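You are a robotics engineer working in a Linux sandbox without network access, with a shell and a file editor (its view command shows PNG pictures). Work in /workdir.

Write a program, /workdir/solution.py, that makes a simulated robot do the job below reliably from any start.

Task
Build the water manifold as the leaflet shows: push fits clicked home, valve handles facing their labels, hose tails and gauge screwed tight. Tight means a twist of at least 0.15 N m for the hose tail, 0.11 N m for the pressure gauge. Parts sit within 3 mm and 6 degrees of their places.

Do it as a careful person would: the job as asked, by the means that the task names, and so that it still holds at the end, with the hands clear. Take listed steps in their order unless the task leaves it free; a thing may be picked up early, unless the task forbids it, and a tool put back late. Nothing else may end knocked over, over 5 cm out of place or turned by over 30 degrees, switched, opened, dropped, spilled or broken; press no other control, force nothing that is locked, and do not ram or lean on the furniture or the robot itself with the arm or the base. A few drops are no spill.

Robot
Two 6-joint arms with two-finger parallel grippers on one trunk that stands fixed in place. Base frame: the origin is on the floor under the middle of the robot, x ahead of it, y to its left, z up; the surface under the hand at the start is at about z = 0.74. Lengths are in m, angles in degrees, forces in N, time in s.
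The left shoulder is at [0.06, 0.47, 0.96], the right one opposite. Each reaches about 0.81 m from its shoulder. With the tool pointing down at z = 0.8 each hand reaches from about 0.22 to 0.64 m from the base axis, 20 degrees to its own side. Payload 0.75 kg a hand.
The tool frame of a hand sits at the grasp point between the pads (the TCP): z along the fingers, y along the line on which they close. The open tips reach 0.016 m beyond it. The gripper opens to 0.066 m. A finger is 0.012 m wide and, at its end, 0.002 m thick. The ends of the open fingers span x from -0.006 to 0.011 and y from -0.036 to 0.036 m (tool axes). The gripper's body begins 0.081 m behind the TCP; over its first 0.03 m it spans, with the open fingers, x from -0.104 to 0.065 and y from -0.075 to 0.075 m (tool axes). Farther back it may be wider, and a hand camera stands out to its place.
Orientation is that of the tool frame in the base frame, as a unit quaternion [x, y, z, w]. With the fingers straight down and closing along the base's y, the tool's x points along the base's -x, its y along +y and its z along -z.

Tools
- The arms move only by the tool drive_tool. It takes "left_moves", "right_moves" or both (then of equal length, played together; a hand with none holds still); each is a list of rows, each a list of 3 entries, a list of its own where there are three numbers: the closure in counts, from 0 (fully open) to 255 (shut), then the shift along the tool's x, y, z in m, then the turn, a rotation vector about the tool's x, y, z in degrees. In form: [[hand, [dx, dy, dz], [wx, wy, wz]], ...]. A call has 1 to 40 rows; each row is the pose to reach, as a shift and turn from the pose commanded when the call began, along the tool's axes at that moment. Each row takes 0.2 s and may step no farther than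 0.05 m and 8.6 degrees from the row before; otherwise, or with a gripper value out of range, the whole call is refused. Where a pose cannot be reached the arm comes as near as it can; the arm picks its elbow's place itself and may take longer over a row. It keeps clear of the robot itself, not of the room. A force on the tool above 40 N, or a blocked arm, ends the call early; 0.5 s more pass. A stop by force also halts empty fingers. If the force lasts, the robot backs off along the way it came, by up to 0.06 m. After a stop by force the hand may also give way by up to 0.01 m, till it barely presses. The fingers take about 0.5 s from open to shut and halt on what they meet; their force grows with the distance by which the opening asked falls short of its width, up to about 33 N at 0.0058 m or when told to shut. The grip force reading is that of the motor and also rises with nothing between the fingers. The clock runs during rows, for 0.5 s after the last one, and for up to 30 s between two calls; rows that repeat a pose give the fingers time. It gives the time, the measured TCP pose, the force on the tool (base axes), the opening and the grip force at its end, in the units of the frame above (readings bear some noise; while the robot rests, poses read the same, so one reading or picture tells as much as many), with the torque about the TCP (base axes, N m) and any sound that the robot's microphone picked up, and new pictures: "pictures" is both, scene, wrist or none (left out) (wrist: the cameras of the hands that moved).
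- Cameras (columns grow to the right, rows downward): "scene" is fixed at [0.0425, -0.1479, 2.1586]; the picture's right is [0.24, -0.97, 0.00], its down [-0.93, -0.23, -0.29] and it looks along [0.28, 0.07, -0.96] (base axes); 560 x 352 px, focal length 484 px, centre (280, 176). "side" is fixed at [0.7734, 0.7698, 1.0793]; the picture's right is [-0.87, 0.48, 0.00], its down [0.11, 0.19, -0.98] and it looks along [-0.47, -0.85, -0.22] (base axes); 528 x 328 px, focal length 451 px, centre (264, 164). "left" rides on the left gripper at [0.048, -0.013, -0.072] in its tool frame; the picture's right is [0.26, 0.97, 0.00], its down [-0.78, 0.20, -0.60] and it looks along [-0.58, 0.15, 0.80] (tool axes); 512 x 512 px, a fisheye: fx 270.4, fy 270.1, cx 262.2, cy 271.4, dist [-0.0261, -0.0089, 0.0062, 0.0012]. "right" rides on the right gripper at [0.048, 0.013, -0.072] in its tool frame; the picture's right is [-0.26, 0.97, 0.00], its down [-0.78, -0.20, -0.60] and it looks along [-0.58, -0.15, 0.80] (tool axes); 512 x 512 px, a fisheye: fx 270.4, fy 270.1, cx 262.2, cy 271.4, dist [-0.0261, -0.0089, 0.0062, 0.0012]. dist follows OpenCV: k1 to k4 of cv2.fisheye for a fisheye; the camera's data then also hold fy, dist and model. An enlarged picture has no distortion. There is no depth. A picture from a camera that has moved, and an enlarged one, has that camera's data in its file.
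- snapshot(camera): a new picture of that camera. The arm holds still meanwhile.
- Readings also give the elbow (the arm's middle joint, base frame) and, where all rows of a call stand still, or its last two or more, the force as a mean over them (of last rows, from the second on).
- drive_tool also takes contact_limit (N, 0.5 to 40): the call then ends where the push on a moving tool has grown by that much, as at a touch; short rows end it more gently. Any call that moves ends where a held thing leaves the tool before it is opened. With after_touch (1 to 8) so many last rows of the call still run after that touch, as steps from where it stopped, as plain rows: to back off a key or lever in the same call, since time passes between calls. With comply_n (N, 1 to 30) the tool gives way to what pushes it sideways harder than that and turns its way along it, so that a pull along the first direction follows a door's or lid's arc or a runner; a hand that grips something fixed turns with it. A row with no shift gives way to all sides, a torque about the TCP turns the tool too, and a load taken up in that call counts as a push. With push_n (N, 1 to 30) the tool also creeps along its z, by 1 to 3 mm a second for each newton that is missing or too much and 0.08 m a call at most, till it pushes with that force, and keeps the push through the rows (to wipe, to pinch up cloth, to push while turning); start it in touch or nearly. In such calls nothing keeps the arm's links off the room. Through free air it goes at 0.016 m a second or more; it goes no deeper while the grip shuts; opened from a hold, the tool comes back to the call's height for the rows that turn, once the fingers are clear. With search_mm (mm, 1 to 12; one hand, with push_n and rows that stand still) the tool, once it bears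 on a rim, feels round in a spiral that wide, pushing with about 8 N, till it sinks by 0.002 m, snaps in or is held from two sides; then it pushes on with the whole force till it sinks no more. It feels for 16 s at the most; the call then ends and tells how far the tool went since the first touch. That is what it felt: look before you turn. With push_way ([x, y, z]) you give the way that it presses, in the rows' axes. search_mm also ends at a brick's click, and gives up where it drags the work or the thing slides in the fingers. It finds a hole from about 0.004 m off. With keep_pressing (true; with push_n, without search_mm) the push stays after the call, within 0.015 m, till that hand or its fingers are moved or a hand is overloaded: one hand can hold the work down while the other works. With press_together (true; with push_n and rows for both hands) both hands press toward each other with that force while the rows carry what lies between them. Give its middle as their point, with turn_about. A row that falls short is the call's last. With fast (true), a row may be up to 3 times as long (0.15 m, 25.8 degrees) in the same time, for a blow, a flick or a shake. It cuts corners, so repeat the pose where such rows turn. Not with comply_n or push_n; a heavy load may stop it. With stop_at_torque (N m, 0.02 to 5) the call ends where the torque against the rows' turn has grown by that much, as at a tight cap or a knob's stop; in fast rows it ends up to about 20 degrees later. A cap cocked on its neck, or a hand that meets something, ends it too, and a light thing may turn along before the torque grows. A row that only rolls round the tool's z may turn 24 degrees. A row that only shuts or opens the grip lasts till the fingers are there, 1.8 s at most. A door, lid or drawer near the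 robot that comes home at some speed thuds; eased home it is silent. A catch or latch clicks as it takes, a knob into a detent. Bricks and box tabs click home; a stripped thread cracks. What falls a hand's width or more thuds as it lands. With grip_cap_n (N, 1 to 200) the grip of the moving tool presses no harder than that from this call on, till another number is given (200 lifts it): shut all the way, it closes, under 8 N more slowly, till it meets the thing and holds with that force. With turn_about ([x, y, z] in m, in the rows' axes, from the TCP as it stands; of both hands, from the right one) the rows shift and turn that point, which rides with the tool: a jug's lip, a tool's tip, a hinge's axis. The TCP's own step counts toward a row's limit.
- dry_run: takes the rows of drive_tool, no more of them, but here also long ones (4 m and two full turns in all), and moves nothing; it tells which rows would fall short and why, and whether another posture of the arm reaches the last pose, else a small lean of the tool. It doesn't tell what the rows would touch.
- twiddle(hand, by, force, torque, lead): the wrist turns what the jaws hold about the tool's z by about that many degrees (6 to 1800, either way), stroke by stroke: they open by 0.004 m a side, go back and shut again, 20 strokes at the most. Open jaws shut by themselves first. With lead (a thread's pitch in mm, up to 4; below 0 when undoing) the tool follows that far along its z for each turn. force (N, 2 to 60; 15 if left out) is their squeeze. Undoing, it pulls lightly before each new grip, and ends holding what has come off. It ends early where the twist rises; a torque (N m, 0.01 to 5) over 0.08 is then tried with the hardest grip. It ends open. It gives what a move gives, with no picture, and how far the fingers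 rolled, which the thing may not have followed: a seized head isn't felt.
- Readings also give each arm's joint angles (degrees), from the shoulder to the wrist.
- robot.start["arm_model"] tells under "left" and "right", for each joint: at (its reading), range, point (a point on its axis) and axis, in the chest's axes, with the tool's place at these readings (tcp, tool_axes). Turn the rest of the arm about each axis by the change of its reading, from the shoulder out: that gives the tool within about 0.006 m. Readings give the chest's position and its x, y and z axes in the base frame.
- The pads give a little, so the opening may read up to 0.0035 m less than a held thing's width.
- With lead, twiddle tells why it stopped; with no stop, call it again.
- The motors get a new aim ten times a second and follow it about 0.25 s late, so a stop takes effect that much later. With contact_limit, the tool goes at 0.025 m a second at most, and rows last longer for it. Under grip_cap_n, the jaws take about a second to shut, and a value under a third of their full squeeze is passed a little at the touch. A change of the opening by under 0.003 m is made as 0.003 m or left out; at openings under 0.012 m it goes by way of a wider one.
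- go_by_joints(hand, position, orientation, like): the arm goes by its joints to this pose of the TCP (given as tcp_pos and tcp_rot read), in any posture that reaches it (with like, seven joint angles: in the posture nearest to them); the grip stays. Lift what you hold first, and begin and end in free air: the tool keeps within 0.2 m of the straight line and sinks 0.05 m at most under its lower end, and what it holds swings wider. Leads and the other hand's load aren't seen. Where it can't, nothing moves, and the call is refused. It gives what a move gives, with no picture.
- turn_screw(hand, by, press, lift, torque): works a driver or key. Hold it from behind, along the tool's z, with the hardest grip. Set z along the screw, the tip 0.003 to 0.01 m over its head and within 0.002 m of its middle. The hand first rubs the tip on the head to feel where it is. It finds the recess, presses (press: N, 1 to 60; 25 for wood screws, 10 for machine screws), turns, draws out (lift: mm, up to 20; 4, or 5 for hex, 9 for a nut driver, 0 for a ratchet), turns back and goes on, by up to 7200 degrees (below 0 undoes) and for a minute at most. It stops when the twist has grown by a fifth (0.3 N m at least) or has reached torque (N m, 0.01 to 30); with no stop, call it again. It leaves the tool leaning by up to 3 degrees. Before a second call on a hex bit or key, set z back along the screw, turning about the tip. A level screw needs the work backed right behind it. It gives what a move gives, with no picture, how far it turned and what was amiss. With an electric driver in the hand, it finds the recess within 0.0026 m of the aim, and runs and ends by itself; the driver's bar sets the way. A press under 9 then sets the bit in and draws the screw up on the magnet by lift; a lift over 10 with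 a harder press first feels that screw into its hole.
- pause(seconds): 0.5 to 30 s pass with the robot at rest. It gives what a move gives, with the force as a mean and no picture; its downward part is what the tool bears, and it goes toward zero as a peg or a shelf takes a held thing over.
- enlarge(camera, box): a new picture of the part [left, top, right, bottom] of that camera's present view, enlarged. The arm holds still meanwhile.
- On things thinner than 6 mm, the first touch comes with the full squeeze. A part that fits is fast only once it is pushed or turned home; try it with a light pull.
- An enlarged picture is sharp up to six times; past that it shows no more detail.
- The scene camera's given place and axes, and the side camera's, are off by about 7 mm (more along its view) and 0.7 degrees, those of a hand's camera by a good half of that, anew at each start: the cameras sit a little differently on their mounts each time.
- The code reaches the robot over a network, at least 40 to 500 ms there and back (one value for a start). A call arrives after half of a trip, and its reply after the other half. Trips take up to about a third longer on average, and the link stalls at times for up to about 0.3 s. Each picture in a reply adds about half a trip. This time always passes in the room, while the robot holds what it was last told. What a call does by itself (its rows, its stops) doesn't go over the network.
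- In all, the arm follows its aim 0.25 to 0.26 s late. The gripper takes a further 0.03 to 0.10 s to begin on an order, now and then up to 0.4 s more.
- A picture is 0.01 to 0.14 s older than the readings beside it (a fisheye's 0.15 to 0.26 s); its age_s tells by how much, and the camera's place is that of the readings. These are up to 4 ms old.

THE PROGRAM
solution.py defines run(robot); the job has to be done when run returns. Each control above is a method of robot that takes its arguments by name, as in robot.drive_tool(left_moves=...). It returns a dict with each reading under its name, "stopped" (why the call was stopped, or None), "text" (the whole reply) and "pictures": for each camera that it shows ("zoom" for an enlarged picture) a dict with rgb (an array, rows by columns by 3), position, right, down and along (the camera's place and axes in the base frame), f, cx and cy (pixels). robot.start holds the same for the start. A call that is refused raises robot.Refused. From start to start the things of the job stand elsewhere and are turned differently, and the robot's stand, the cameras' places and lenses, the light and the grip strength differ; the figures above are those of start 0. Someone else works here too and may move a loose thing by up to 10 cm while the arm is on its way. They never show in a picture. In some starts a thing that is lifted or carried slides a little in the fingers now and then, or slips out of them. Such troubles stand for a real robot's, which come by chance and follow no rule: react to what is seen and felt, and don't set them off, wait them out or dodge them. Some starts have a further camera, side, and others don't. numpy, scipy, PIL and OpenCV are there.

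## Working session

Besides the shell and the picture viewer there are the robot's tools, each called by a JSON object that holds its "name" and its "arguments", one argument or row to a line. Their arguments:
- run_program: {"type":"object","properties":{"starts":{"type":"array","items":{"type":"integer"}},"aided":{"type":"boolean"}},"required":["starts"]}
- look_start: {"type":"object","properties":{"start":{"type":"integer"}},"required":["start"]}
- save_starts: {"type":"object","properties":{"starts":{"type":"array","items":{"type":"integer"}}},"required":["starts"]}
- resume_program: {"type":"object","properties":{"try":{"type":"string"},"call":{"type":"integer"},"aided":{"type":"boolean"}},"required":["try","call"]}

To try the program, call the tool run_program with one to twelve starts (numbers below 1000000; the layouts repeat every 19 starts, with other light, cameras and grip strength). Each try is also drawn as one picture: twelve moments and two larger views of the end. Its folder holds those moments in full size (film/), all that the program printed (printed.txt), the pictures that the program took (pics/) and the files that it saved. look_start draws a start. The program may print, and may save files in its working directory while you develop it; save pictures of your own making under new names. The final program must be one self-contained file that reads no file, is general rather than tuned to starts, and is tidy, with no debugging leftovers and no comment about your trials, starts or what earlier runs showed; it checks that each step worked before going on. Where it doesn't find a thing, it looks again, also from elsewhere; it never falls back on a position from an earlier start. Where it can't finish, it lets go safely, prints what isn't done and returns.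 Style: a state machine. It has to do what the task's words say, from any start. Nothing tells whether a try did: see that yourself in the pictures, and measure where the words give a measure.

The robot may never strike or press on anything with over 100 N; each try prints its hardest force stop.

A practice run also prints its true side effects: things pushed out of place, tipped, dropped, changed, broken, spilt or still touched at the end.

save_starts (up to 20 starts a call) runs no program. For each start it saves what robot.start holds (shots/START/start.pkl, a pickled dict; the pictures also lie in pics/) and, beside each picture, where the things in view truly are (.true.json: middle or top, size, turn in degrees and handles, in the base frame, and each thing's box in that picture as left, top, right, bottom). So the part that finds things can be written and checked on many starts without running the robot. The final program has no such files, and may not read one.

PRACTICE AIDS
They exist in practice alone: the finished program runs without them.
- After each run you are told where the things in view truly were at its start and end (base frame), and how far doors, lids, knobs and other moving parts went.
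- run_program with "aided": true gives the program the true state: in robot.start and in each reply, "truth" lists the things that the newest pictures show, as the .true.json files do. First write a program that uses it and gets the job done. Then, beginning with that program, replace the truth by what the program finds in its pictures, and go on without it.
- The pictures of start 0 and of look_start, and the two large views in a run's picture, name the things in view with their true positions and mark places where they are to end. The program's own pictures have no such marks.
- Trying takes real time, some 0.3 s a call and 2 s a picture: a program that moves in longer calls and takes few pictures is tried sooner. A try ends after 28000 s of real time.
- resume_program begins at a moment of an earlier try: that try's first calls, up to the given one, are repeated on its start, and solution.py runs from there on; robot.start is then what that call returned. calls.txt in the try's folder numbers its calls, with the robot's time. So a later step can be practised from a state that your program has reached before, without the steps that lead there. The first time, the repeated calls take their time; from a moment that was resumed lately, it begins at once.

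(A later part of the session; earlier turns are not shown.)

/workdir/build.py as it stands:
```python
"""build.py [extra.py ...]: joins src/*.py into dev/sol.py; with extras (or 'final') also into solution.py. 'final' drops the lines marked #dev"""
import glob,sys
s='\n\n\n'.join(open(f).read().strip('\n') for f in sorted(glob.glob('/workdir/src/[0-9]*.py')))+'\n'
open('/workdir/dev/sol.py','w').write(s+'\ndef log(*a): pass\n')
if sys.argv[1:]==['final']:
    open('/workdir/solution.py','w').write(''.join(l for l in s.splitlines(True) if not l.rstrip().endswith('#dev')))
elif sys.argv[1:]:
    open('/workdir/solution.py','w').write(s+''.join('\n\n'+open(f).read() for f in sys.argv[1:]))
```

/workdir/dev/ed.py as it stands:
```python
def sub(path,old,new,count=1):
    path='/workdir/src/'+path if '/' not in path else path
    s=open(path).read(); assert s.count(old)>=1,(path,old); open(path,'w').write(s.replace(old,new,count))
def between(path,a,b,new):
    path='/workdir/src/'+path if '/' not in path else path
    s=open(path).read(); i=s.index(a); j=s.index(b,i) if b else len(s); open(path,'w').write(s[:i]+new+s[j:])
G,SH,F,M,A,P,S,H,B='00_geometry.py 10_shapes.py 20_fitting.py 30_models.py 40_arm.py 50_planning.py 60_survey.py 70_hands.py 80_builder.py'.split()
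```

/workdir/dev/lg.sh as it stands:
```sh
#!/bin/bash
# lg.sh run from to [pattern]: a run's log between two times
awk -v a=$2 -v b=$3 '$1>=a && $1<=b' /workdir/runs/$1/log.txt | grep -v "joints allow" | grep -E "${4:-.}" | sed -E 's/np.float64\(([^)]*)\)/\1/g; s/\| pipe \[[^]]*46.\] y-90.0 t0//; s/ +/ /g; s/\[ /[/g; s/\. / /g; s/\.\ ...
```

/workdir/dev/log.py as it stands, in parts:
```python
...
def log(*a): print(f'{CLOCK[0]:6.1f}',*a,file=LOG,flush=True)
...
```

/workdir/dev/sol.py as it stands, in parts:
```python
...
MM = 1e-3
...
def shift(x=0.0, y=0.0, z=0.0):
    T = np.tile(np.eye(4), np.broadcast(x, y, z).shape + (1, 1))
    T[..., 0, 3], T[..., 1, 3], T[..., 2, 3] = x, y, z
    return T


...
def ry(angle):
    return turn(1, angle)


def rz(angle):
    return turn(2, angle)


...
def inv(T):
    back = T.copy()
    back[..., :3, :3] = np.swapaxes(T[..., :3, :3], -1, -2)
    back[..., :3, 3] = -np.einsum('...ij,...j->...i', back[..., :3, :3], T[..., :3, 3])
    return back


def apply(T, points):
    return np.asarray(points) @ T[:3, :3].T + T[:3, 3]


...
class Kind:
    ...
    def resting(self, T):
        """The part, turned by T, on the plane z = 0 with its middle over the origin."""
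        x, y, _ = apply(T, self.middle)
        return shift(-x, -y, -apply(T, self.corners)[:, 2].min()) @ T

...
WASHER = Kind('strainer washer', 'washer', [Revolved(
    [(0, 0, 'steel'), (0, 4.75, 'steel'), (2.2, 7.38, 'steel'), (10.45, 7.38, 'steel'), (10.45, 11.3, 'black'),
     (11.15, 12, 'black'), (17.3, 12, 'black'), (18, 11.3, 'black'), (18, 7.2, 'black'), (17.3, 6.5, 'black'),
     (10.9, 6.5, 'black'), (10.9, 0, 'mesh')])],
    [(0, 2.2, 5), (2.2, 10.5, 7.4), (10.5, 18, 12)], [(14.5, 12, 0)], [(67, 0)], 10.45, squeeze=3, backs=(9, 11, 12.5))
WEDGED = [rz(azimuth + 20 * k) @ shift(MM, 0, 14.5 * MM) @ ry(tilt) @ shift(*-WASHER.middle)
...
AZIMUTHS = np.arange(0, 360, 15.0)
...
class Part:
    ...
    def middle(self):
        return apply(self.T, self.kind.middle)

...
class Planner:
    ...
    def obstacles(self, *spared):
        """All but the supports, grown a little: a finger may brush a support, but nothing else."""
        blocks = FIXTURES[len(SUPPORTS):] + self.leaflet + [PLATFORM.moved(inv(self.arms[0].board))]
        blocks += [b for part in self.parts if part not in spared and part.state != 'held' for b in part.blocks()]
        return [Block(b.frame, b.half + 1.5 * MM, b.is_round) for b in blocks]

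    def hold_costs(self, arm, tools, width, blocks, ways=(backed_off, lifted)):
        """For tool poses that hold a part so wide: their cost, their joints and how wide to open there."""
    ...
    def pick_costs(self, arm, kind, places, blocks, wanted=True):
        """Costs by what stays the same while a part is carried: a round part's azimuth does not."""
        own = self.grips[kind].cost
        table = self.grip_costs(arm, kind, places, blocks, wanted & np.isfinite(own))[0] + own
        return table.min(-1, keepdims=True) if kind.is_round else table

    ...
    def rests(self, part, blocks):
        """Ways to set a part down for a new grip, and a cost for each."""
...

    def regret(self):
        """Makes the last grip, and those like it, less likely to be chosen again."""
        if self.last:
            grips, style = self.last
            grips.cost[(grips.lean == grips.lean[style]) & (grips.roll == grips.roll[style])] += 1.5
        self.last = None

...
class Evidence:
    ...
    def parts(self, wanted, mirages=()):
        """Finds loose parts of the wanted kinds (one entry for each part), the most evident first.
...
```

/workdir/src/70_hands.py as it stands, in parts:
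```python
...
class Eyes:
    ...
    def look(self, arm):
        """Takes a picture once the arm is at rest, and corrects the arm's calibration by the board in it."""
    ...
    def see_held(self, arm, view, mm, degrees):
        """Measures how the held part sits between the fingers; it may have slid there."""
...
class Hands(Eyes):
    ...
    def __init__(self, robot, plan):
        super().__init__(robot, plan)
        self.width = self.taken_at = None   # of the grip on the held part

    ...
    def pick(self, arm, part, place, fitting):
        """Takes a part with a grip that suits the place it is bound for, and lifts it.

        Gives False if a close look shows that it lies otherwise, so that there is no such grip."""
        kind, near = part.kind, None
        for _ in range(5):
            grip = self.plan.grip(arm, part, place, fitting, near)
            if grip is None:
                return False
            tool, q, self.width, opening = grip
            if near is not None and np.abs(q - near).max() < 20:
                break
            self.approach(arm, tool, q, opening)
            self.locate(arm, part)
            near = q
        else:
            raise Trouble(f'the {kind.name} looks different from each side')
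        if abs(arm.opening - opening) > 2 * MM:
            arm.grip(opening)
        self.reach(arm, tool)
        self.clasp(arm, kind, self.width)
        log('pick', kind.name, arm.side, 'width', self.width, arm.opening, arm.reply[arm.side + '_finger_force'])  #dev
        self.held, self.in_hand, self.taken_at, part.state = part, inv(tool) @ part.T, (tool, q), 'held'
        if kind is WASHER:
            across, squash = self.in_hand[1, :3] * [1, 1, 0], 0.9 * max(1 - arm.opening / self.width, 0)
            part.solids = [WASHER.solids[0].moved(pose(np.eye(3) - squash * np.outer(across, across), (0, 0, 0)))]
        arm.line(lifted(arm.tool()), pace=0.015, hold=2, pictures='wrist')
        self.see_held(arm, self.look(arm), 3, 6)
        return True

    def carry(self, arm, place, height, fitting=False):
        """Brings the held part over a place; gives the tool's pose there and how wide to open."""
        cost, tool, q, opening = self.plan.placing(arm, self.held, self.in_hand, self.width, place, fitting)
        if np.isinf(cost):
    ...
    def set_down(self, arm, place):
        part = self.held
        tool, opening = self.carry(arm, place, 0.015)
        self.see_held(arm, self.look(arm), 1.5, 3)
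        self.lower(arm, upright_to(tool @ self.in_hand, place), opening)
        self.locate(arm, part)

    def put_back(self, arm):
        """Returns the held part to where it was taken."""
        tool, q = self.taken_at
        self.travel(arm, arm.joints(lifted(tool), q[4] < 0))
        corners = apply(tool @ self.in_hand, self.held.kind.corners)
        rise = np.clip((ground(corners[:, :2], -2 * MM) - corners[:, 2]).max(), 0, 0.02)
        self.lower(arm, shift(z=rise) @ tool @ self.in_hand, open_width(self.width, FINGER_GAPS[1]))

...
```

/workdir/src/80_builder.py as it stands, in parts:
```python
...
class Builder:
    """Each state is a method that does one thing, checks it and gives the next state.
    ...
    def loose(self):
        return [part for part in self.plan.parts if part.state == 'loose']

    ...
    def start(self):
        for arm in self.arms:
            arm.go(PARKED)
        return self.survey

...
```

```bash
cd /workdir && cp -r src src_v38 && PYTHONPATH=dev python - <<'EOF'
from ed import *
sub(M,"[(14.5, 12, 0)], [(67, 0)], 10.45, squeeze=3, backs=(9, 11, 12.5))","[(14.5, 12, 0), (3, 7.4, 3)], [(67, 0), (90, 0)], 10.45,\n    squeeze=3, backs=(9, 11, 12.5))")
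sub(P,"    def regret(self):",'''    def refuge(self, arm, part, tool, width):
        """The tool's pose and joints to let a part go in the open, held as it was taken at that pose; or None."""
        blocks = self.obstacles(part)
        under = shift(*part.middle[:2], apply(part.T, part.kind.corners)[:, 2].min() - 5 * MM)
        spots = [spot for spot, room in self.spots(blocks) if room > part.kind.size + 0.012 and spot[0, 3] < 0]
        tools = (np.reshape(spots, (-1, 1, 4, 4)) @ rz(AZIMUTHS) @ inv(under) @ tool).reshape(-1, 4, 4)
        cost, joints, _ = self.hold_costs(arm, tools, width, blocks)
        return (tools[cost.argmin()], joints[cost.argmin()]) if np.isfinite(cost).any() else None

    def regret(self):''')
sub(H,"""        self.see_held(arm, self.look(arm), 3, 6)
        return True""","""        try:
            self.see_held(arm, self.look(arm), 3, 6)
        except Trouble:     # it may have been propped up in an odd way, and would be so again
            self.way_back = self.plan.refuge(arm, part, tool, self.width) or self.way_back
            raise
        return True""")
sub(H,"self.width = self.taken_at = None   # of the grip on the held part","self.width = None       # of the grip on the held part\n        self.way_back = None    # the tool's pose and joints at which to be rid of it")
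sub(H,"self.in_hand, self.taken_at, part.state","self.in_hand, self.way_back, part.state")
sub(H,'''"""Returns the held part to where it was taken."""
        tool, q = self.taken_at''','''"""Lays the held part down as it was taken."""
        tool, q = self.way_back''')
EOF
cat > dev/exp_flip.py <<'EOF'
def flip(b):
    """practice only: turns a washer ring-down by way of its side, then forgets it"""
    H,plan=b.hands,b.plan
    ws=[p for p in b.loose() if p.kind is WASHER]
    part=min(ws,key=lambda p:p.middle[0]+0.3*abs(p.middle[1]+0.25))
    for rest in (WASHER.lying[0],WASHER.rests[1]):
        for attempt in range(3):
            blocks=plan.obstacles(part)
            places=[spot@rz(yaw)@rest for spot,room in plan.spots(blocks) if room>0.035 and -0.14<spot[0,3]<0 for yaw in AZIMUTHS[::3]]
            if rest is WASHER.rests[1]: places=[shift(*T[:2,3],0.0125)@rz(k*45)@WASHER.resting(ry(150)) for k,T in enumerate(places)]
            best=(np.inf,)
            for arm in b.arms:
                pick=plan.pick_costs(arm,WASHER,[part.T],blocks)[0]
                tot=(pick+plan.pick_costs(arm,WASHER,places,blocks,np.isfinite(pick))).min((1,2))
                if tot.min()<best[0]: best=(tot.min(),arm,places[tot.argmin()])
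            log('FLIP',best[0],part.T[:3,2].round(2))
            _,arm,place=best
            if H.pick(arm,part,place,False): break
        try: H.set_down(arm,place)
        except Trouble as t: log('FLIP trouble',t); break
    log('FLIPPED',part.T[:3,2].round(2),(part.middle*1000).round())
    if part in plan.parts: plan.parts.remove(part)
    DEV['first']=True
    return b.survey
_resumed=resumed
def resumed(robot,path):
    b=_resumed(robot,path); b.start=lambda: flip(b); b.start.__name__='flip'
    return b
_next=Builder.next_leg
def next_leg(b,parts):
    odd=[p for p in parts if p.T[2,2]<0.9]
    return _next(b,odd or parts)
Builder.next_leg=next_leg
EOF
python build.py dev/log.py dev/exp_flip.py; grep "CHECKPOINT 7" runs/038*/log.txt; cp runs/038_start6006/ck7.pkl dev/ck_6006_7.pkl; cp runs/038_start6016/ck7.pkl dev/ck_6016_7.pkl; echo "/workdir/dev/ck_6006_7.pkl 8" > dev/RESUME
```

```text
runs/038_start6006/log.txt: 381.8 CHECKPOINT 7 call 280
runs/038_start6008/log.txt: 480.3 CHECKPOINT 7 call 292
runs/038_start6010/log.txt: 672.6 CHECKPOINT 7 call 433
runs/038_start6012/log.txt: 547.3 CHECKPOINT 7 call 272
runs/038_start6014/log.txt: 492.5 CHECKPOINT 7 call 264
runs/038_start6016/log.txt: 446.0 CHECKPOINT 7 call 295
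runs/038_start6022/log.txt: 476.0 CHECKPOINT 7 call 289
```

{"name": "resume_program", "arguments": {
  "try": "038_start6006",
  "call": 280,
  "aided": true
}}

```text
start 6006: the program ran to its end; ended at 531 s after 104 calls; force stops 0; side effects: none; picture: runs/039_start6006/film.png
truly, at the start (base frame, m): strainer washer middle [0.593, -0.269, 0.761], turned 94.0 degrees; strainer washer middle [0.418, -0.4, 0.761], turned 114.0 degrees; strainer washer middle [0.354, -0.437, 0.761], turned 116.0 degrees; short riser pipe middle [0.564, 0.342, 0.764], turned 43.0 degrees; red valve middle [0.48, 0.325, 0.768], turned 5.0 degrees; hose tail middle [0.292, -0.121, 0.767], turned 136.0 degrees; medium riser pipe middle [0.477, 0.178, 0.788], turned 72.0 degrees; blue valve middle [0.357, 0.311, 0.768], turned 154.0 degrees; hose tail middle [0.383, -0.172, 0.767], turned -39.0 degrees; long riser pipe middle [0.361, -0.038, 0.765], turned 177.0 degrees; yellow valve middle [0.315, 0.223, 0.768], turned 5.0 degrees; hose tail middle [0.357, -0.223, 0.767], turned 119.0 degrees; gauge adaptor middle [0.392, -0.326, 0.774], turned -15.0 degrees; pressure gauge middle [0.649, -0.301, 0.758], turned -126.0 degrees; manifold pipe middle [0.465, -0.04, 0.786], turned -90.0 degrees; manifold work board middle [0.445, -0.04, 0.752], turned -90.0 degrees
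truly, at the end (base frame, m): strainer washer middle [0.593, -0.269, 0.761], turned 94.0 degrees; strainer washer middle [0.418, -0.4, 0.761], turned 114.0 degrees; strainer washer middle [0.477, 0.087, 0.901], turned 22.0 degrees; short riser pipe middle [0.477, 0.087, 0.829], turned 135.0 degrees; red valve middle [0.469, 0.087, 0.871], turned -87.0 degrees; hose tail middle [0.292, -0.122, 0.767], turned 136.0 degrees; medium riser pipe middle [0.477, 0.002, 0.838], turned 137.0 degrees; blue valve middle [0.468, 0.002, 0.887], turned -89.0 degrees; hose tail middle [0.383, -0.172, 0.767], turned -39.0 degrees; long riser pipe middle [0.477, -0.083, 0.847], turned 155.0 degrees; yellow valve middle [0.469, -0.083, 0.906], turned -88.0 degrees; hose tail middle [0.357, -0.223, 0.767], turned 119.0 degrees; gauge adaptor middle [0.477, -0.168, 0.824], turned -15.0 degrees; pressure gauge middle [0.649, -0.301, 0.758], turned -126.0 degrees
Not done: strainer washer on the blue valve, strainer washer on the yellow valve, hose tail on the yellow valve, hose tail on the blue valve, hose tail on the red valve, pressure gauge
```

```bash
cd /workdir; bash dev/lg.sh 039_start6006 0 900 "FLIP|TROUBLE|==|survey|found|pick |held|STOP|TEXT|locate|again|truth|set down|dropping" 200; ls runs/039_start6006
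```

```text
 383.2 FLIP 2.8789746297180034 [0 0.01 1 ]
 388.0 locate strainer washer [(1.47, 0.93), (0.9, 0.52)] 0.54 [0.4 0.6 0.4] [-0.7 2.8 -0 ]
 388.0 truth | washer [-111 -397 21] y206 t0 mine [-111 -396 22]
 394.1 pick strainer washer right width 0.024 0.0184 3.9
 395.8 held strainer washer 0.74 203 [0.7 0.5 -2.9] [1.9 -0.5 0.1]
 406.8 held strainer washer 0.5 167 [0.1 0 -0.1] [-0.9 -0.4 -0.1]
 406.8 held strainer washer 0.5 168 [0.2 0 -0.2] [-1 -0.6 -0 ]
 410.2 set down [-1.3 0.2 0 ] [2.4 3.7 -3.2]
 414.0 locate strainer washer [(1.03, 0.74)] 0.39 [0.5 -0.2 -0.7] [0.2 -83.3 33.7]
 414.0 truth | washer [-139 111 21] y49 t67 mine [-139 110 22]
 414.0 FLIP 4.35796739233204 [-0.02 -0.93 0.37]
 422.9 locate strainer washer [(1.18, 0.82)] 0.46 [0.8 1.9 0.6] [-2.6 -0 3.5]
 422.9 truth | washer [-139 111 21] y49 t67 mine [-139 112 22]
 430.8 pick strainer washer left width 0.024 0.019 2.4
 432.4 held strainer washer 0.75 223 [-0.1 -0.1 0.5] [0.4 0.1 0.3]
 443.8 held strainer washer 0.91 151 [1.5 0 -1.4] [0.2 -2.1 -0.8]
 446.4 set down [0.5 -0.5 0.4] [-2.3 2 2.6]
 449.4 locate strainer washer [(0.44, 0.38)] 0.16 [-0.7 10 -3.7] [4.2 0.1 5.3]
 449.4 again [(0.67, 0.62), (0.6, 0.49), (0.07, 0.36)] 0.17 [0.2 1.1 -6.2] [-8.3 40.1 -152.1]
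 449.4 truth | washer [-140 23 21] y-23 t180 mine [-140 21 20]
 449.4 FLIPPED [0 -0.01 -1 ] [-140 21 20]
 449.4 ## survey red riser
 454.1 found pressure gauge 417 1.0 0.3 [184 -261 18]
 454.1 found strainer washer 107 0.82 0.34 [-140 23 21]
 454.1 survey 14 missing []
 454.1 == leg strainer washer 24.9 left False [-140 23 21] [-54 356 24]
 454.1 ## pick strainer washer on the red valve
 465.2 locate strainer washer [(0.78, 0.61), (0.16, 0.31), (0.09, 0.2)] 0.27 [0.5 0.7 0.2] [0.1 -0.4 153.9]
 465.2 truth | washer [-140 23 21] y-23 t180 mine [-140 24 21]
 472.5 pick strainer washer left width 0.0148 0.0126 2.5
 474.1 held strainer washer 0.6 253 [0.2 -0.2 -1.3] [-0.7 1.5 0.4]
 474.1 held strainer washer 0.6 252 [0.2 -0.2 -1.3] [-0.7 1.5 0.4]
 487.2 held strainer washer 0.84 249 [0.7 -0.2 -2.2] [0.2 -0.5 -0.6]
 490.5 set down [-1 -0.5 0.1] [1.2 1.1 4 ]
 493.5 locate strainer washer [(0.54, 0.38)] 0.26 [3 4 -0.3] [117.3 115.4 -8.3]
 493.5 again [(0.56, 0.42), (0.46, 0.23)] 0.25 [1.8 3 -0.6] [115.2 116.1 -21.7]
 493.5 truth | washer [-59 352 21] y1 t67 mine [-58 353 23]
 493.5 == leg strainer washer 4.4 left True [-58 353 23] [12 128 158]
 493.5 ## pick strainer washer on the red valve
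 499.4 locate strainer washer [(1.13, 0.69)] 0.54 [-1.6 -1.4 -0.2] [-6 6.2 1.3]
 499.4 truth | washer [-59 352 21] y1 t67 mine [-60 352 23]
 506.5 pick strainer washer left width 0.024 0.0181 4.2
 508.3 held strainer washer 0.79 242 [-0.1 -0.2 0.4] [-0.1 0.1 -0 ]
 518.0 held strainer washer 0.81 227 [0.3 -0.2 -1 ] [-0.3 0.8 0.3]
 525.6 dropping [-0.8 -0.4 -3.1] [0.5 0 -0.3] F [3.9 -5 0 ] T [0.06 0.02 0.04]
 528.6 truth | washer [12 127 161] y112 t1 | valve [4 127 131] y3 t1 mine [12 128 161]
calls.pkl
calls.txt
ck7.pkl
film
film.png
fits.png
log.txt
pics
printed.txt
solution.py
```

View /workdir/runs/038_start6010/fits.png

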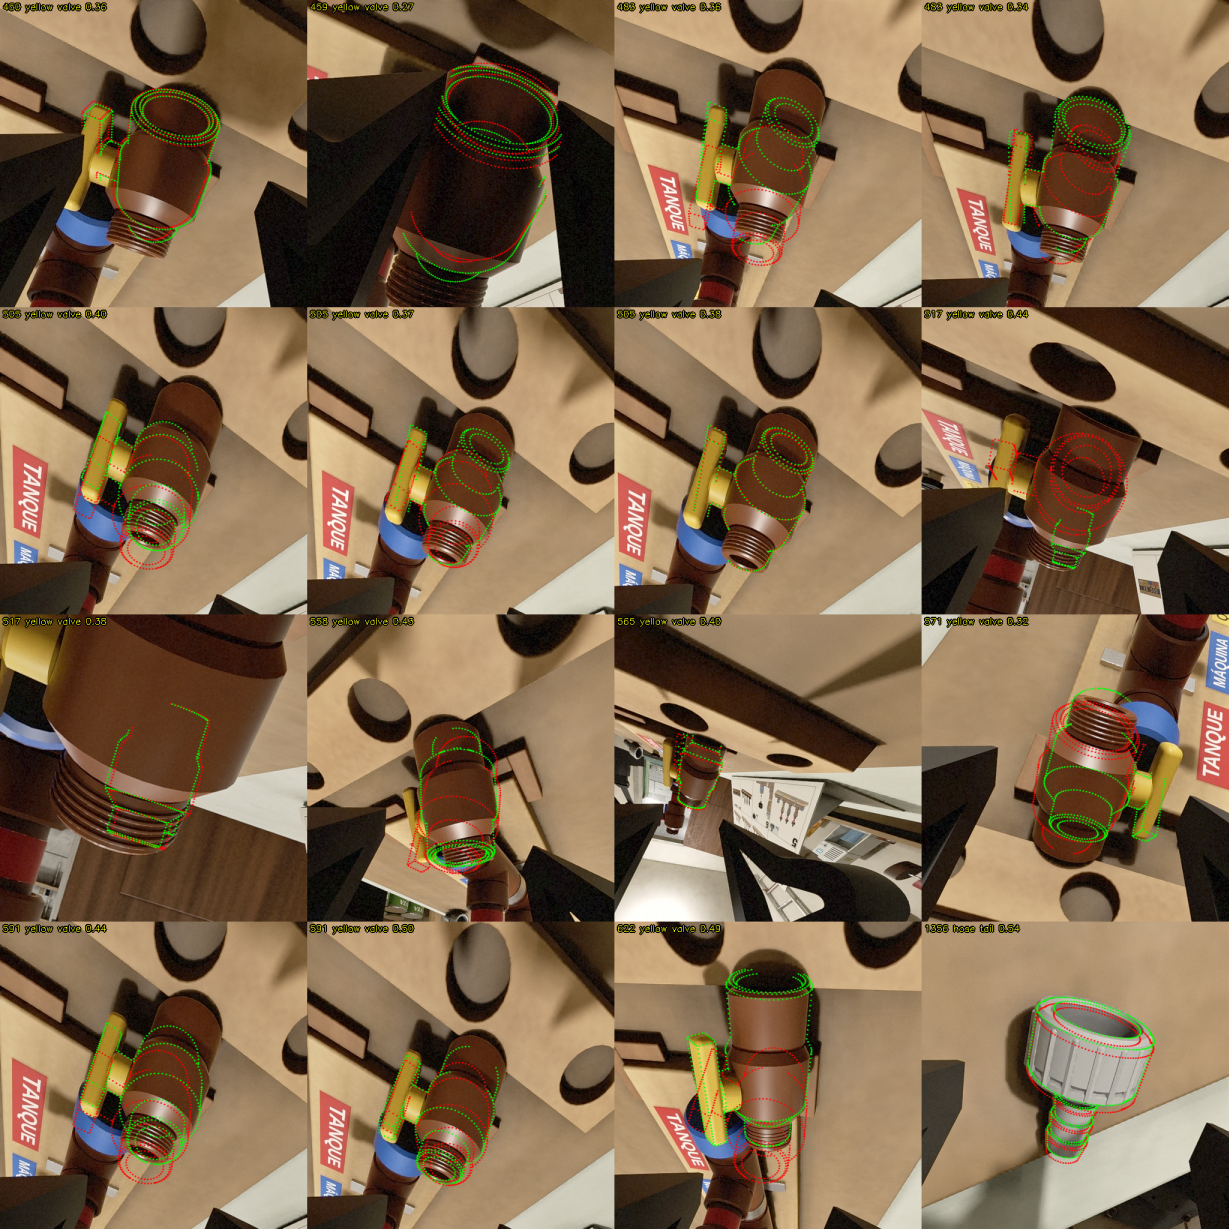

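```bash
cd /workdir && cat src/20_fitting.py; ls runs/038_start6010/*.pkl; sed -n 1,60p dev/truth.py
```

```text
# ---------------------------------------------------------------- fitting shapes to pictures
def features(rgb):
    """Red and blue against green, and brightness: logarithms, so that light cancels in a contrast."""
    log = np.log(np.asarray(rgb, np.float32) + 12)
    r, g, b = log[..., 0], log[..., 1], log[..., 2]
    return np.stack([r - g, b - g, 0.1 * (r + g + b)], -1)


LOOKS = features([colour[:3] for colour in COLOURS.values()])


def lookup(image, uv):
    flat = (uv.reshape(-1, 2) - 0.5).astype(np.float32)
    rows = np.resize(flat, (len(flat) // 1024 + 1, 1024, 2))
    values = cv2.remap(image, rows, None, cv2.INTER_LINEAR, borderMode=cv2.BORDER_REPLICATE)
    return values.reshape(rows.shape[0] * 1024, -1)[:len(flat)].reshape(uv.shape[:-1] + (-1,))


class View:
    """A picture with its camera's optics."""

    def __init__(self, picture):
        self.rgb = picture['rgb']
        self.size = np.array(self.rgb.shape[1::-1])
        self.f = picture['f']
        self.focal = np.array([self.f, picture.get('fy', self.f)])
        self.centre = np.array([picture['cx'], picture['cy']])
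        self.fisheye = np.array(picture['dist']) if picture.get('model') == 'fisheye' else None
        u, _, v = np.linalg.svd(np.array([picture[k] for k in ('right', 'down', 'along')], float).T)
        self.stated = pose(u @ v, picture['position'])
        self.blurred = {}

    def bend(self, angle):
        k, a = self.fisheye, np.minimum(angle, 1.3) ** 2
        return 1 + a * (k[0] + a * (k[1] + a * (k[2] + a * k[3])))

    def project(self, points):
        if self.fisheye is None:
            return self.centre + self.focal * points[..., :2] / np.maximum(points[..., 2:], 1e-4)
        r = np.maximum(np.hypot(points[..., :1], points[..., 1:2]), 1e-12)
        angle = np.arctan2(r, points[..., 2:])
        return self.centre + self.focal * points[..., :2] * (angle * self.bend(angle) / r)

    def rays(self, uv):
        xy = (uv - self.centre) / self.focal
        if self.fisheye is None:
            return unit(np.concatenate([xy, np.ones_like(xy[..., :1])], -1))
        angle = r = np.maximum(np.hypot(xy[..., :1], xy[..., 1:]), 1e-12)
        for _ in range(4):
            angle = r / self.bend(angle)
        return np.concatenate([xy / r * np.sin(angle), np.cos(angle)], -1)

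    def smooth(self, sigma):
        """The colours and the features of the picture, blurred."""
        if sigma not in self.blurred:
            if sigma > 1.2:
                rgb, look = self.smooth(1.2)
                self.blurred[sigma] = rgb, cv2.GaussianBlur(look, (0, 0), sigma)
            else:
                rgb = cv2.GaussianBlur(self.rgb.astype(np.float32), (0, 0), sigma)
                self.blurred[sigma] = rgb, features(rgb)
        return self.blurred[sigma]

    def shows(self, uv, margin=4):
        u, v = uv[..., 0], uv[..., 1]
        ok = (u > margin) & (v > margin) & (u < self.size[0] - margin) & (v < self.size[1] - margin)
        if self.fisheye is not None:
            ok &= np.hypot(u - self.centre[0], v - self.centre[1]) < 1.06 * self.f - margin
        return ok


class Edges:
    """The edges of a body that a view should show, with the contrast expected across each."""

    def __init__(self, view, solids, T, others, pitch=5.0, most=1000):
        eye = inv(T)[:3, 3]
        lines = [s.outline(eye, pitch * max(norm(s.centre - eye) - 0.4 * s.size, 0.08) / view.f)
                 for s in solids]
        points, tangent = (np.vstack(column) for column in zip(*lines))
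        seen = apply(T, points)
        uv, far = view.project(seen), norm(seen, axis=1)
        bodies = [(solids, T)] + list(others)
        i = np.flatnonzero(view.shows(uv) & (seen[:, 2] > 0.01))
        i = i[np.linspace(0, len(i) - 1, min(len(i), 4 * most)).astype(int)]
        i = i[cast(bodies, seen[i] / far[i, None])[0] > far[i] - 0.6 * MM]
        i = i[np.linspace(0, len(i) - 1, min(len(i), 2 * most)).astype(int)]
        along = view.project(apply(T, points[i] + 1e-4 * tangent[i])) - uv[i]
        across = unit(along[:, ::-1] * [1, -1] + 1e-12)
        beside = cast(bodies, view.rays(np.vstack([uv[i] + 1.5 * across, uv[i] - 1.5 * across])))
        (da, db), (ma, mb), (na, nb) = (np.split(column, 2) for column in beside)
        da, db = np.minimum(da, 9), np.minimum(db, 9)
        keep = (ma != mb) | (np.abs(da - db) > 0.004 + 0.02 * far[i]) | ((na * nb).sum(1) < 0.75)
        keep &= (ma != MAT['black']) | (mb != MAT['black'])
        keep &= np.abs(np.minimum(da, db) - far[i]) < 0.005 + 8 * far[i] / view.f
        keep &= norm(along, axis=1) > 0.25e-4 * view.f / far[i]
        if np.all(solids[0].mat == MAT['finger']):
            keep &= (points[i, 2] > -0.03) & (np.minimum(ma, mb) == MAT['unknown'])
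            ma, mb = (np.where(m == MAT['unknown'], MAT['white'], m) for m in (ma, mb))
        else:
            keep &= (ma != MAT['finger']) & (mb != MAT['finger'])
        self.view, self.points, self.across = view, points[i][keep], across[keep]
        contrast = LOOKS[ma[keep]] - LOOKS[mb[keep]]
        self.strength = norm(contrast, axis=1)
        self.signed = (np.minimum(ma, mb)[keep] > 0) & (self.strength > 0.07)
        self.way = unit(contrast + 1e-9)

    def place(self, T):
        """The edges' pixels, and how these move with a small motion of the body."""
        steps = np.vstack([np.zeros(3), 1e-5 * np.eye(3)])
        uv = self.view.project(apply(T, self.points[:, None] + steps))
        moves = np.swapaxes(uv[:, 1:] - uv[:, :1], 1, 2) / 1e-5
        return uv[:, 0], np.concatenate([moves, np.cross(self.points[:, None], moves)], 2)

    def match(self, contrast):
        """How well measured contrasts (edges by trials by features) suit the expected ones, 0 to 1."""
        size = np.sqrt(np.einsum('ijk,ijk->ij', contrast, contrast)) + 1e-6
        part = (contrast @ self.way[:, :, None].astype(np.float32))[..., 0]
        signed = np.maximum(part, 0) * (0.3 + 0.7 * (part / size) ** 2)
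        scale = np.clip(0.35 * self.strength, 0.04, 0.3)[:, None].astype(np.float32)
        return np.where(self.signed[:, None], signed / (signed + scale), 0.6 * size / (size + 0.1))

    def candidates(self, T, reach):
        """Up to three edges of the picture across each model edge: offsets in pixels and their worth."""
        uv = self.view.project(apply(T, self.points))
        s = np.arange(-reach - 2, reach + 2.01, 0.5)
        line = uv[:, None] + s[:, None] * self.across[:, None]
        aside = self.across[:, None, ::-1] * [1.3, -1.3]
        colours, looks = (sum(lookup(image, line + k * aside) for k in (-1, 0, 1)) / 3
                          for image in self.view.smooth(0.8))
        worth = self.match(looks[:, 6:] - looks[:, :-6])[:, 1:-1]
        slope = norm(colours[:, 2:] - colours[:, :-2], axis=2)[:, 2:-2]
        before, here, after = slope[:, :-2], slope[:, 1:-1], slope[:, 2:]
        worth = worth * ((here >= before) & (here > after)) * here / (here + 1.5)
        offset = s[4:-4] + 0.25 * (after - before) / np.maximum(2 * here - before - after, 1e-6)
        best = np.argsort(-worth, axis=1)[:, :3]
        return uv, np.take_along_axis(offset, best, 1), np.take_along_axis(worth, best, 1)


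class Fit:
    """A body's pose in the camera's frame, its covariance, and the share of its edges that were found."""

    def __init__(self, T, cov, share, count):
        self.T, self.cov, self.share, self.count = T, cov, share, count


def search(views, solids, T, cov, others=(), rounds=6, trials=300):
    """Coarse alignment: draws poses from the prior and narrows in on those that suit the pictures."""
    random = np.random.default_rng(1)
    sets = [e for e in (Edges(v, solids, T, others, 8, 130) for v in views) if len(e.points) > 4]
    if not sets:
        return T
    placed = [e.place(T) for e in sets]
    prior = np.linalg.inv(cov)
    mean, wide = np.zeros(6), cov
    for k in range(rounds):
        d = mean + random.standard_normal((trials * (3 if k == 0 else 1), 6)) @ np.linalg.cholesky(wide).T
        d[0] = mean
        score, total = 0, 0
        for e, (uv, J) in zip(sets, placed):
            blur = np.sqrt(((J @ wide) * J).sum() / len(J) / 2)
            sigma = min((1.2, 2.0, 3.0, 4.5), key=lambda s: abs(s - 0.3 * blur))
            look, across = e.view.smooth(sigma)[1], (1.4 * sigma * e.across[:, None]).astype(np.float32)
            at = (uv[:, None] + (J @ d.T).transpose(0, 2, 1)).astype(np.float32)
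            contrast = lookup(look, at + across) - lookup(look, at - across)
            score = score + (e.match(contrast) * e.view.shows(at)).sum(0)
            total += len(uv)
        score = score / total - 0.002 * ((d @ prior) * d).sum(1)
        elite = d[np.argsort(-score)[:trials // 15]]
        mean = elite[:6].mean(0)
        wide = 0.7 * np.cov(elite.T) + 0.15 * wide
    return T @ twist(elite[0])


def refine(views, solids, T, cov, others=(), start=None, reaches=(7, 3), pitch=5.0):
    """Fine alignment on the pictures' edges, with the prior (T, cov)."""
    prior, now = np.linalg.inv(cov), T if start is None else start
    info, found, count = prior, 0, 0
    for reach in reaches:
        sets = [e for e in (Edges(v, solids, now, others, pitch) for v in views) if len(e.points) > 4]
        if not sets:
            break
        seen = [e.candidates(now, reach) for e in sets]
        for sigma in np.geomspace(0.6 * reach, max(0.7, 0.15 * reach), 5):
            info, pull, found, count = prior.copy(), -prior @ untwist(inv(T) @ now), 0, 0
            for e, (origin, offset, worth) in zip(sets, seen):
                uv, J = e.place(now)
                miss = offset - ((uv - origin) * e.across).sum(1)[:, None]
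                weight = worth * np.exp(-0.25 * (miss / sigma) ** 2)
                i = np.arange(len(uv)), weight.argmax(1)
                miss, weight, J = miss[i], weight[i], np.einsum('ni,nik->nk', e.across, J)
                info += J.T @ (J * weight[:, None]) * 0.3
                pull += J.T @ (weight * miss) * 0.3
                votes = np.where(e.signed, 1, 0.4)
                found += np.minimum(weight / np.where(e.signed, 0.3, 0.15), 1) @ votes
                count += votes.sum()
            now = now @ twist(np.linalg.solve(info, pull))
    return Fit(now, np.linalg.inv(info), found / max(count, 1), count)


def align(views, solids, T, cov, others=()):
    return refine(views, solids, T, cov, others, search(views, solids, T, cov, others))


runs/038_start6010/calls.pkl
runs/038_start6010/ck0.pkl
runs/038_start6010/ck1.pkl
runs/038_start6010/ck10.pkl
runs/038_start6010/ck11.pkl
runs/038_start6010/ck12.pkl
runs/038_start6010/ck13.pkl
runs/038_start6010/ck14.pkl
runs/038_start6010/ck2.pkl
runs/038_start6010/ck3.pkl
runs/038_start6010/ck4.pkl
runs/038_start6010/ck5.pkl
runs/038_start6010/ck6.pkl
runs/038_start6010/ck7.pkl
runs/038_start6010/ck8.pkl
runs/038_start6010/ck9.pkl
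runs/038_start6010/trouble372.pkl
runs/038_start6010/trouble392.pkl
runs/038_start6010/trouble459.pkl
runs/038_start6010/trouble483.pkl
runs/038_start6010/trouble517.pkl
runs/038_start6010/trouble541.pkl
runs/038_start6010/trouble571.pkl
runs/038_start6010/trouble602.pkl
from sol import *
import json,glob,pickle
np.set_printoptions(suppress=True,linewidth=200,precision=2)
NAMES={'short riser pipe':RISERS[0],'medium riser pipe':RISERS[1],'long riser pipe':RISERS[2],'red valve':VALVES[0],'blue valve':VALVES[1],'yellow valve':VALVES[2],'gauge adaptor':ADAPTOR,'strainer washer':WASHER,'hose tail':TAIL,'pressure gauge':GAUGE}
def things(s): return json.load(open(glob.glob(f'/workdir/shots/{s%19}/pics/*scene*.true.json')[0]))['things']
def true_board(t):
    c=[x for x in t if x['name']=='manifold pipe'][0]['centre']; return shift(c[0],c[1],0.74)
def true_mid(k): return k.middle-[0.008*(not k.is_round),0,0]
def guesses(x,B,azs=None):
    k=NAMES[x['name']]; out=[]
    if azs is None: azs=np.arange(0,360,15) if x['tilt']>5 else [0]
    for az in azs:
        for roll in ((0,) if k.is_round else (116,-116,90,-90,70,-70,150,-150,0) if x['tilt']>20 else np.arange(0,360,20)):
            R=rz(az)@ry(x['tilt'])@rz(roll); out.append(inv(B)@shift(*(x['centre']-apply(R,true_mid(k))))@R)
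    return out
def draw(view,items,others=(),scale=1,gamma=0.7,im=None):
    if im is None: im=cv2.resize((255*(view.rgb/255.)**gamma).astype(np.uint8),None,fx=scale,fy=scale,interpolation=cv2.INTER_CUBIC)
    for solids,T,col in items:
        e=Edges(view,solids,T,others)
        for p in view.project(apply(T,e.points)): cv2.circle(im,(int((p[0]*scale-.5)*16),int((p[1]*scale-.5)*16)),12,col,-1,cv2.LINE_AA,4)
    return im
def sheet(ims,cols,path='/workdir/pics/a.png',scale=1):
    h=max(i.shape[0] for i in ims); w=max(i.shape[1] for i in ims)
    ims=[np.pad(i,((0,h-i.shape[0]),(0,w-i.shape[1]),(0,0))) for i in ims]
    while len(ims)%cols: ims.append(ims[0]*0)
    m=np.vstack([np.hstack(ims[i:i+cols]) for i in range(0,len(ims),cols)])
    if scale!=1: m=cv2.resize(m,None,fx=scale,fy=scale,interpolation=cv2.INTER_AREA)
    cv2.imwrite(path,m[...,::-1])
def label(im,t):
    cv2.putText(im,t,(4,16),0,0.5,(0,0,0),3); cv2.putText(im,t,(4,16),0,0.5,(255,255,0),1); return im
```

```bash
cd /workdir && grep -nE " (450|482|505|517|558|564|570|590|62[0-9])\.[0-9]" runs/038_start6010/calls.txt | grep -i enlarge | head -30; head -3 runs/038_start6010/calls.txt; ls runs/038_start6010/pics | sed -n 200,206p; cat runs/038_start6010/pics/$(ls runs/038_start6010/pics | grep zoom.json | sed -n 100p); cat dev/data.py | head -30; cat dev/at.py | head -30
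```

```text
270:270 450.8 s enlarge
314:314 505.5 s enlarge
319:319 517.6 s enlarge
354:354 558.4 s enlarge
401:401 622.0 s enlarge
402:402 623.7 s enlarge
406:406 629.3 s enlarge
1 2.6 s go_by_joints
2 5.1 s go_by_joints
3 5.2 s snapshot
206_zoom.png
210_left.json
210_left.png
211_zoom.json
211_zoom.png
215_left.json
215_left.png
{"position": [0.6068, 0.0512, 1.8602], "right": [0.3223, 0.9467, 0.0], "down": [0.9301, -0.3166, -0.1864], "along": [-0.1764, 0.0601, -0.9825], "f": 1392.7, "cx": -282.1, "cy": -314.2, "age_s": 0.09}"""collects the stitched overhead views of all runs into views/NAME.pkl"""
from truth import *
import os
os.makedirs('/workdir/dev/views',exist_ok=True)
def pic(f):
    d=json.load(open(f.replace('.png','.json'))); d['rgb']=cv2.imread(f)[...,::-1].copy(); return d
def layout_truth(s):
    out=[]
    files=glob.glob(f'/workdir/shots/{s%19}/pics/*.true.json')
    lists=[json.load(open(f))['things'] for f in files]
    lists+=[pickle.load(open(d+'/log.pkl','rb'))['truth'] for d in glob.glob('/workdir/runs/012_start*')+glob.glob('/workdir/runs/022_start*') if int(d.split('start')[1])%19==s%19]
    for l in lists:
        for x in l:
            if not any(y['name']==x['name'] and norm(np.subtract(x['centre'],y['centre']))<0.012 for y in out): out.append(x)
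    return out
class Replay:
    def __init__(s,files): s.files=list(files)
    def enlarge(s,**k): return dict(pictures=dict(zoom=pic(s.files.pop(0))))
def load(name):
    L=pickle.load(open(f'/workdir/dev/views/{name}.pkl','rb')); return View(L['big']),View(L['small']),L['seen'],layout_truth(L['start'])
def asdict(v):
    r,d,a,p=v.stated[:3].T; return dict(rgb=v.rgb,f=v.focal[0],fy=v.focal[1],cx=v.centre[0],cy=v.centre[1],right=r,down=d,along=a,position=p)
def names(): return sorted((os.path.basename(f)[:-4] for f in glob.glob('/workdir/dev/views/*.pkl')),key=int)
if __name__=='__main__':
  for d in sorted(glob.glob('/workdir/runs/0*_start*')):
    s=int(d.split('start')[1])
    if os.path.exists(f'/workdir/dev/views/{s}.pkl'): continue
    fs=sorted(glob.glob(d+'/pics/*.png'))
    sc=[i for i,f in enumerate(fs) if f.endswith('_scene.png') and not f.endswith('000_scene.png') and i+1<len(fs) and 'zoom' in fs[i+1]]
    if not sc or int(os.path.basename(d)[:3])<11: continue
"""at.py cols scale run:t[:w|z[:k]] ... : a sheet of the zooms taken last before those times (k: so many earlier; w: the wide picture before it)"""
import sys,cv2,numpy as np,glob,os
def find(run,t,kind='z',k=0):
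    d=f'/workdir/runs/{run}/'; en=[float(l.split()[1]) for l in open(d+'calls.txt') if 'enlarge' in l]
    pics=sorted(glob.glob(d+'pics/*.png'),key=lambda f:int(os.path.basename(f).split('_')[0])); zooms=[i for i,f in enumerate(pics) if 'zoom' in f]
    j=next((i for i,x in enumerate(en) if x>=t),len(en))-k; z=zooms[j]
    return (next(f for f in pics[z::-1] if 'zoom' not in f) if kind=='w' else pics[z]),en[j]
if __name__=='__main__':
    cols=int(sys.argv[1]); sc=float(sys.argv[2]); ims=[]; run=None
    for a in sys.argv[3:]:
        r,t,kind,k=(a.split(':')+['',''])[:4]; run=r or run; f,t=find(run,float(t),kind,-int(k or 0))
        im=cv2.imread(f); im=(255*(im/255.)**0.6).astype(np.uint8); cv2.putText(im,f'{run[4:]} {os.path.basename(f)[:-4]} t{t:.0f}',(4,22),0,0.8,(0,255,255),2); ims.append(im)
    h=max(i.shape[0] for i in ims); w=max(i.shape[1] for i in ims)
    ims=[np.pad(i,((0,h-i.shape[0]),(0,w-i.shape[1]),(0,0))) for i in ims]
    while len(ims)%cols: ims.append(ims[0]*0)
    cv2.imwrite('/workdir/pics/a.png',cv2.resize(np.vstack([np.hstack(ims[i:i+cols]) for i in range(0,len(ims),cols)]),None,fx=sc,fy=sc,interpolation=cv2.INTER_AREA))
```

```bash
cd /workdir; ls; ls src; wc -l src/*.py; diff -rq src src_v38; cat build.py
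```

```text
build.py
dev
final_v1.py
pics
runs
shots
solution.py
src
src_pair
src_v32
src_v34
src_v38
start0
00_geometry.py
10_shapes.py
20_fitting.py
30_models.py
40_arm.py
50_planning.py
60_survey.py
70_hands.py
80_builder.py
   113 src/00_geometry.py
   159 src/10_shapes.py
   203 src/20_fitting.py
   244 src/30_models.py
   249 src/40_arm.py
   420 src/50_planning.py
   287 src/60_survey.py
   399 src/70_hands.py
   476 src/80_builder.py
  2550 total
Files src/30_models.py and src_v38/30_models.py differ
Files src/50_planning.py and src_v38/50_planning.py differ
Files src/70_hands.py and src_v38/70_hands.py differ
"""build.py [extra.py ...]: joins src/*.py into dev/sol.py; with extras (or 'final') also into solution.py. 'final' drops the lines marked #dev"""
import glob,sys
s='\n\n\n'.join(open(f).read().strip('\n') for f in sorted(glob.glob('/workdir/src/[0-9]*.py')))+'\n'
open('/workdir/dev/sol.py','w').write(s+'\ndef log(*a): pass\n')
if sys.argv[1:]==['final']:
    open('/workdir/solution.py','w').write(''.join(l for l in s.splitlines(True) if not l.rstrip().endswith('#dev')))
elif sys.argv[1:]:
    open('/workdir/solution.py','w').write(s+''.join('\n\n'+open(f).read() for f in sys.argv[1:]))
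```

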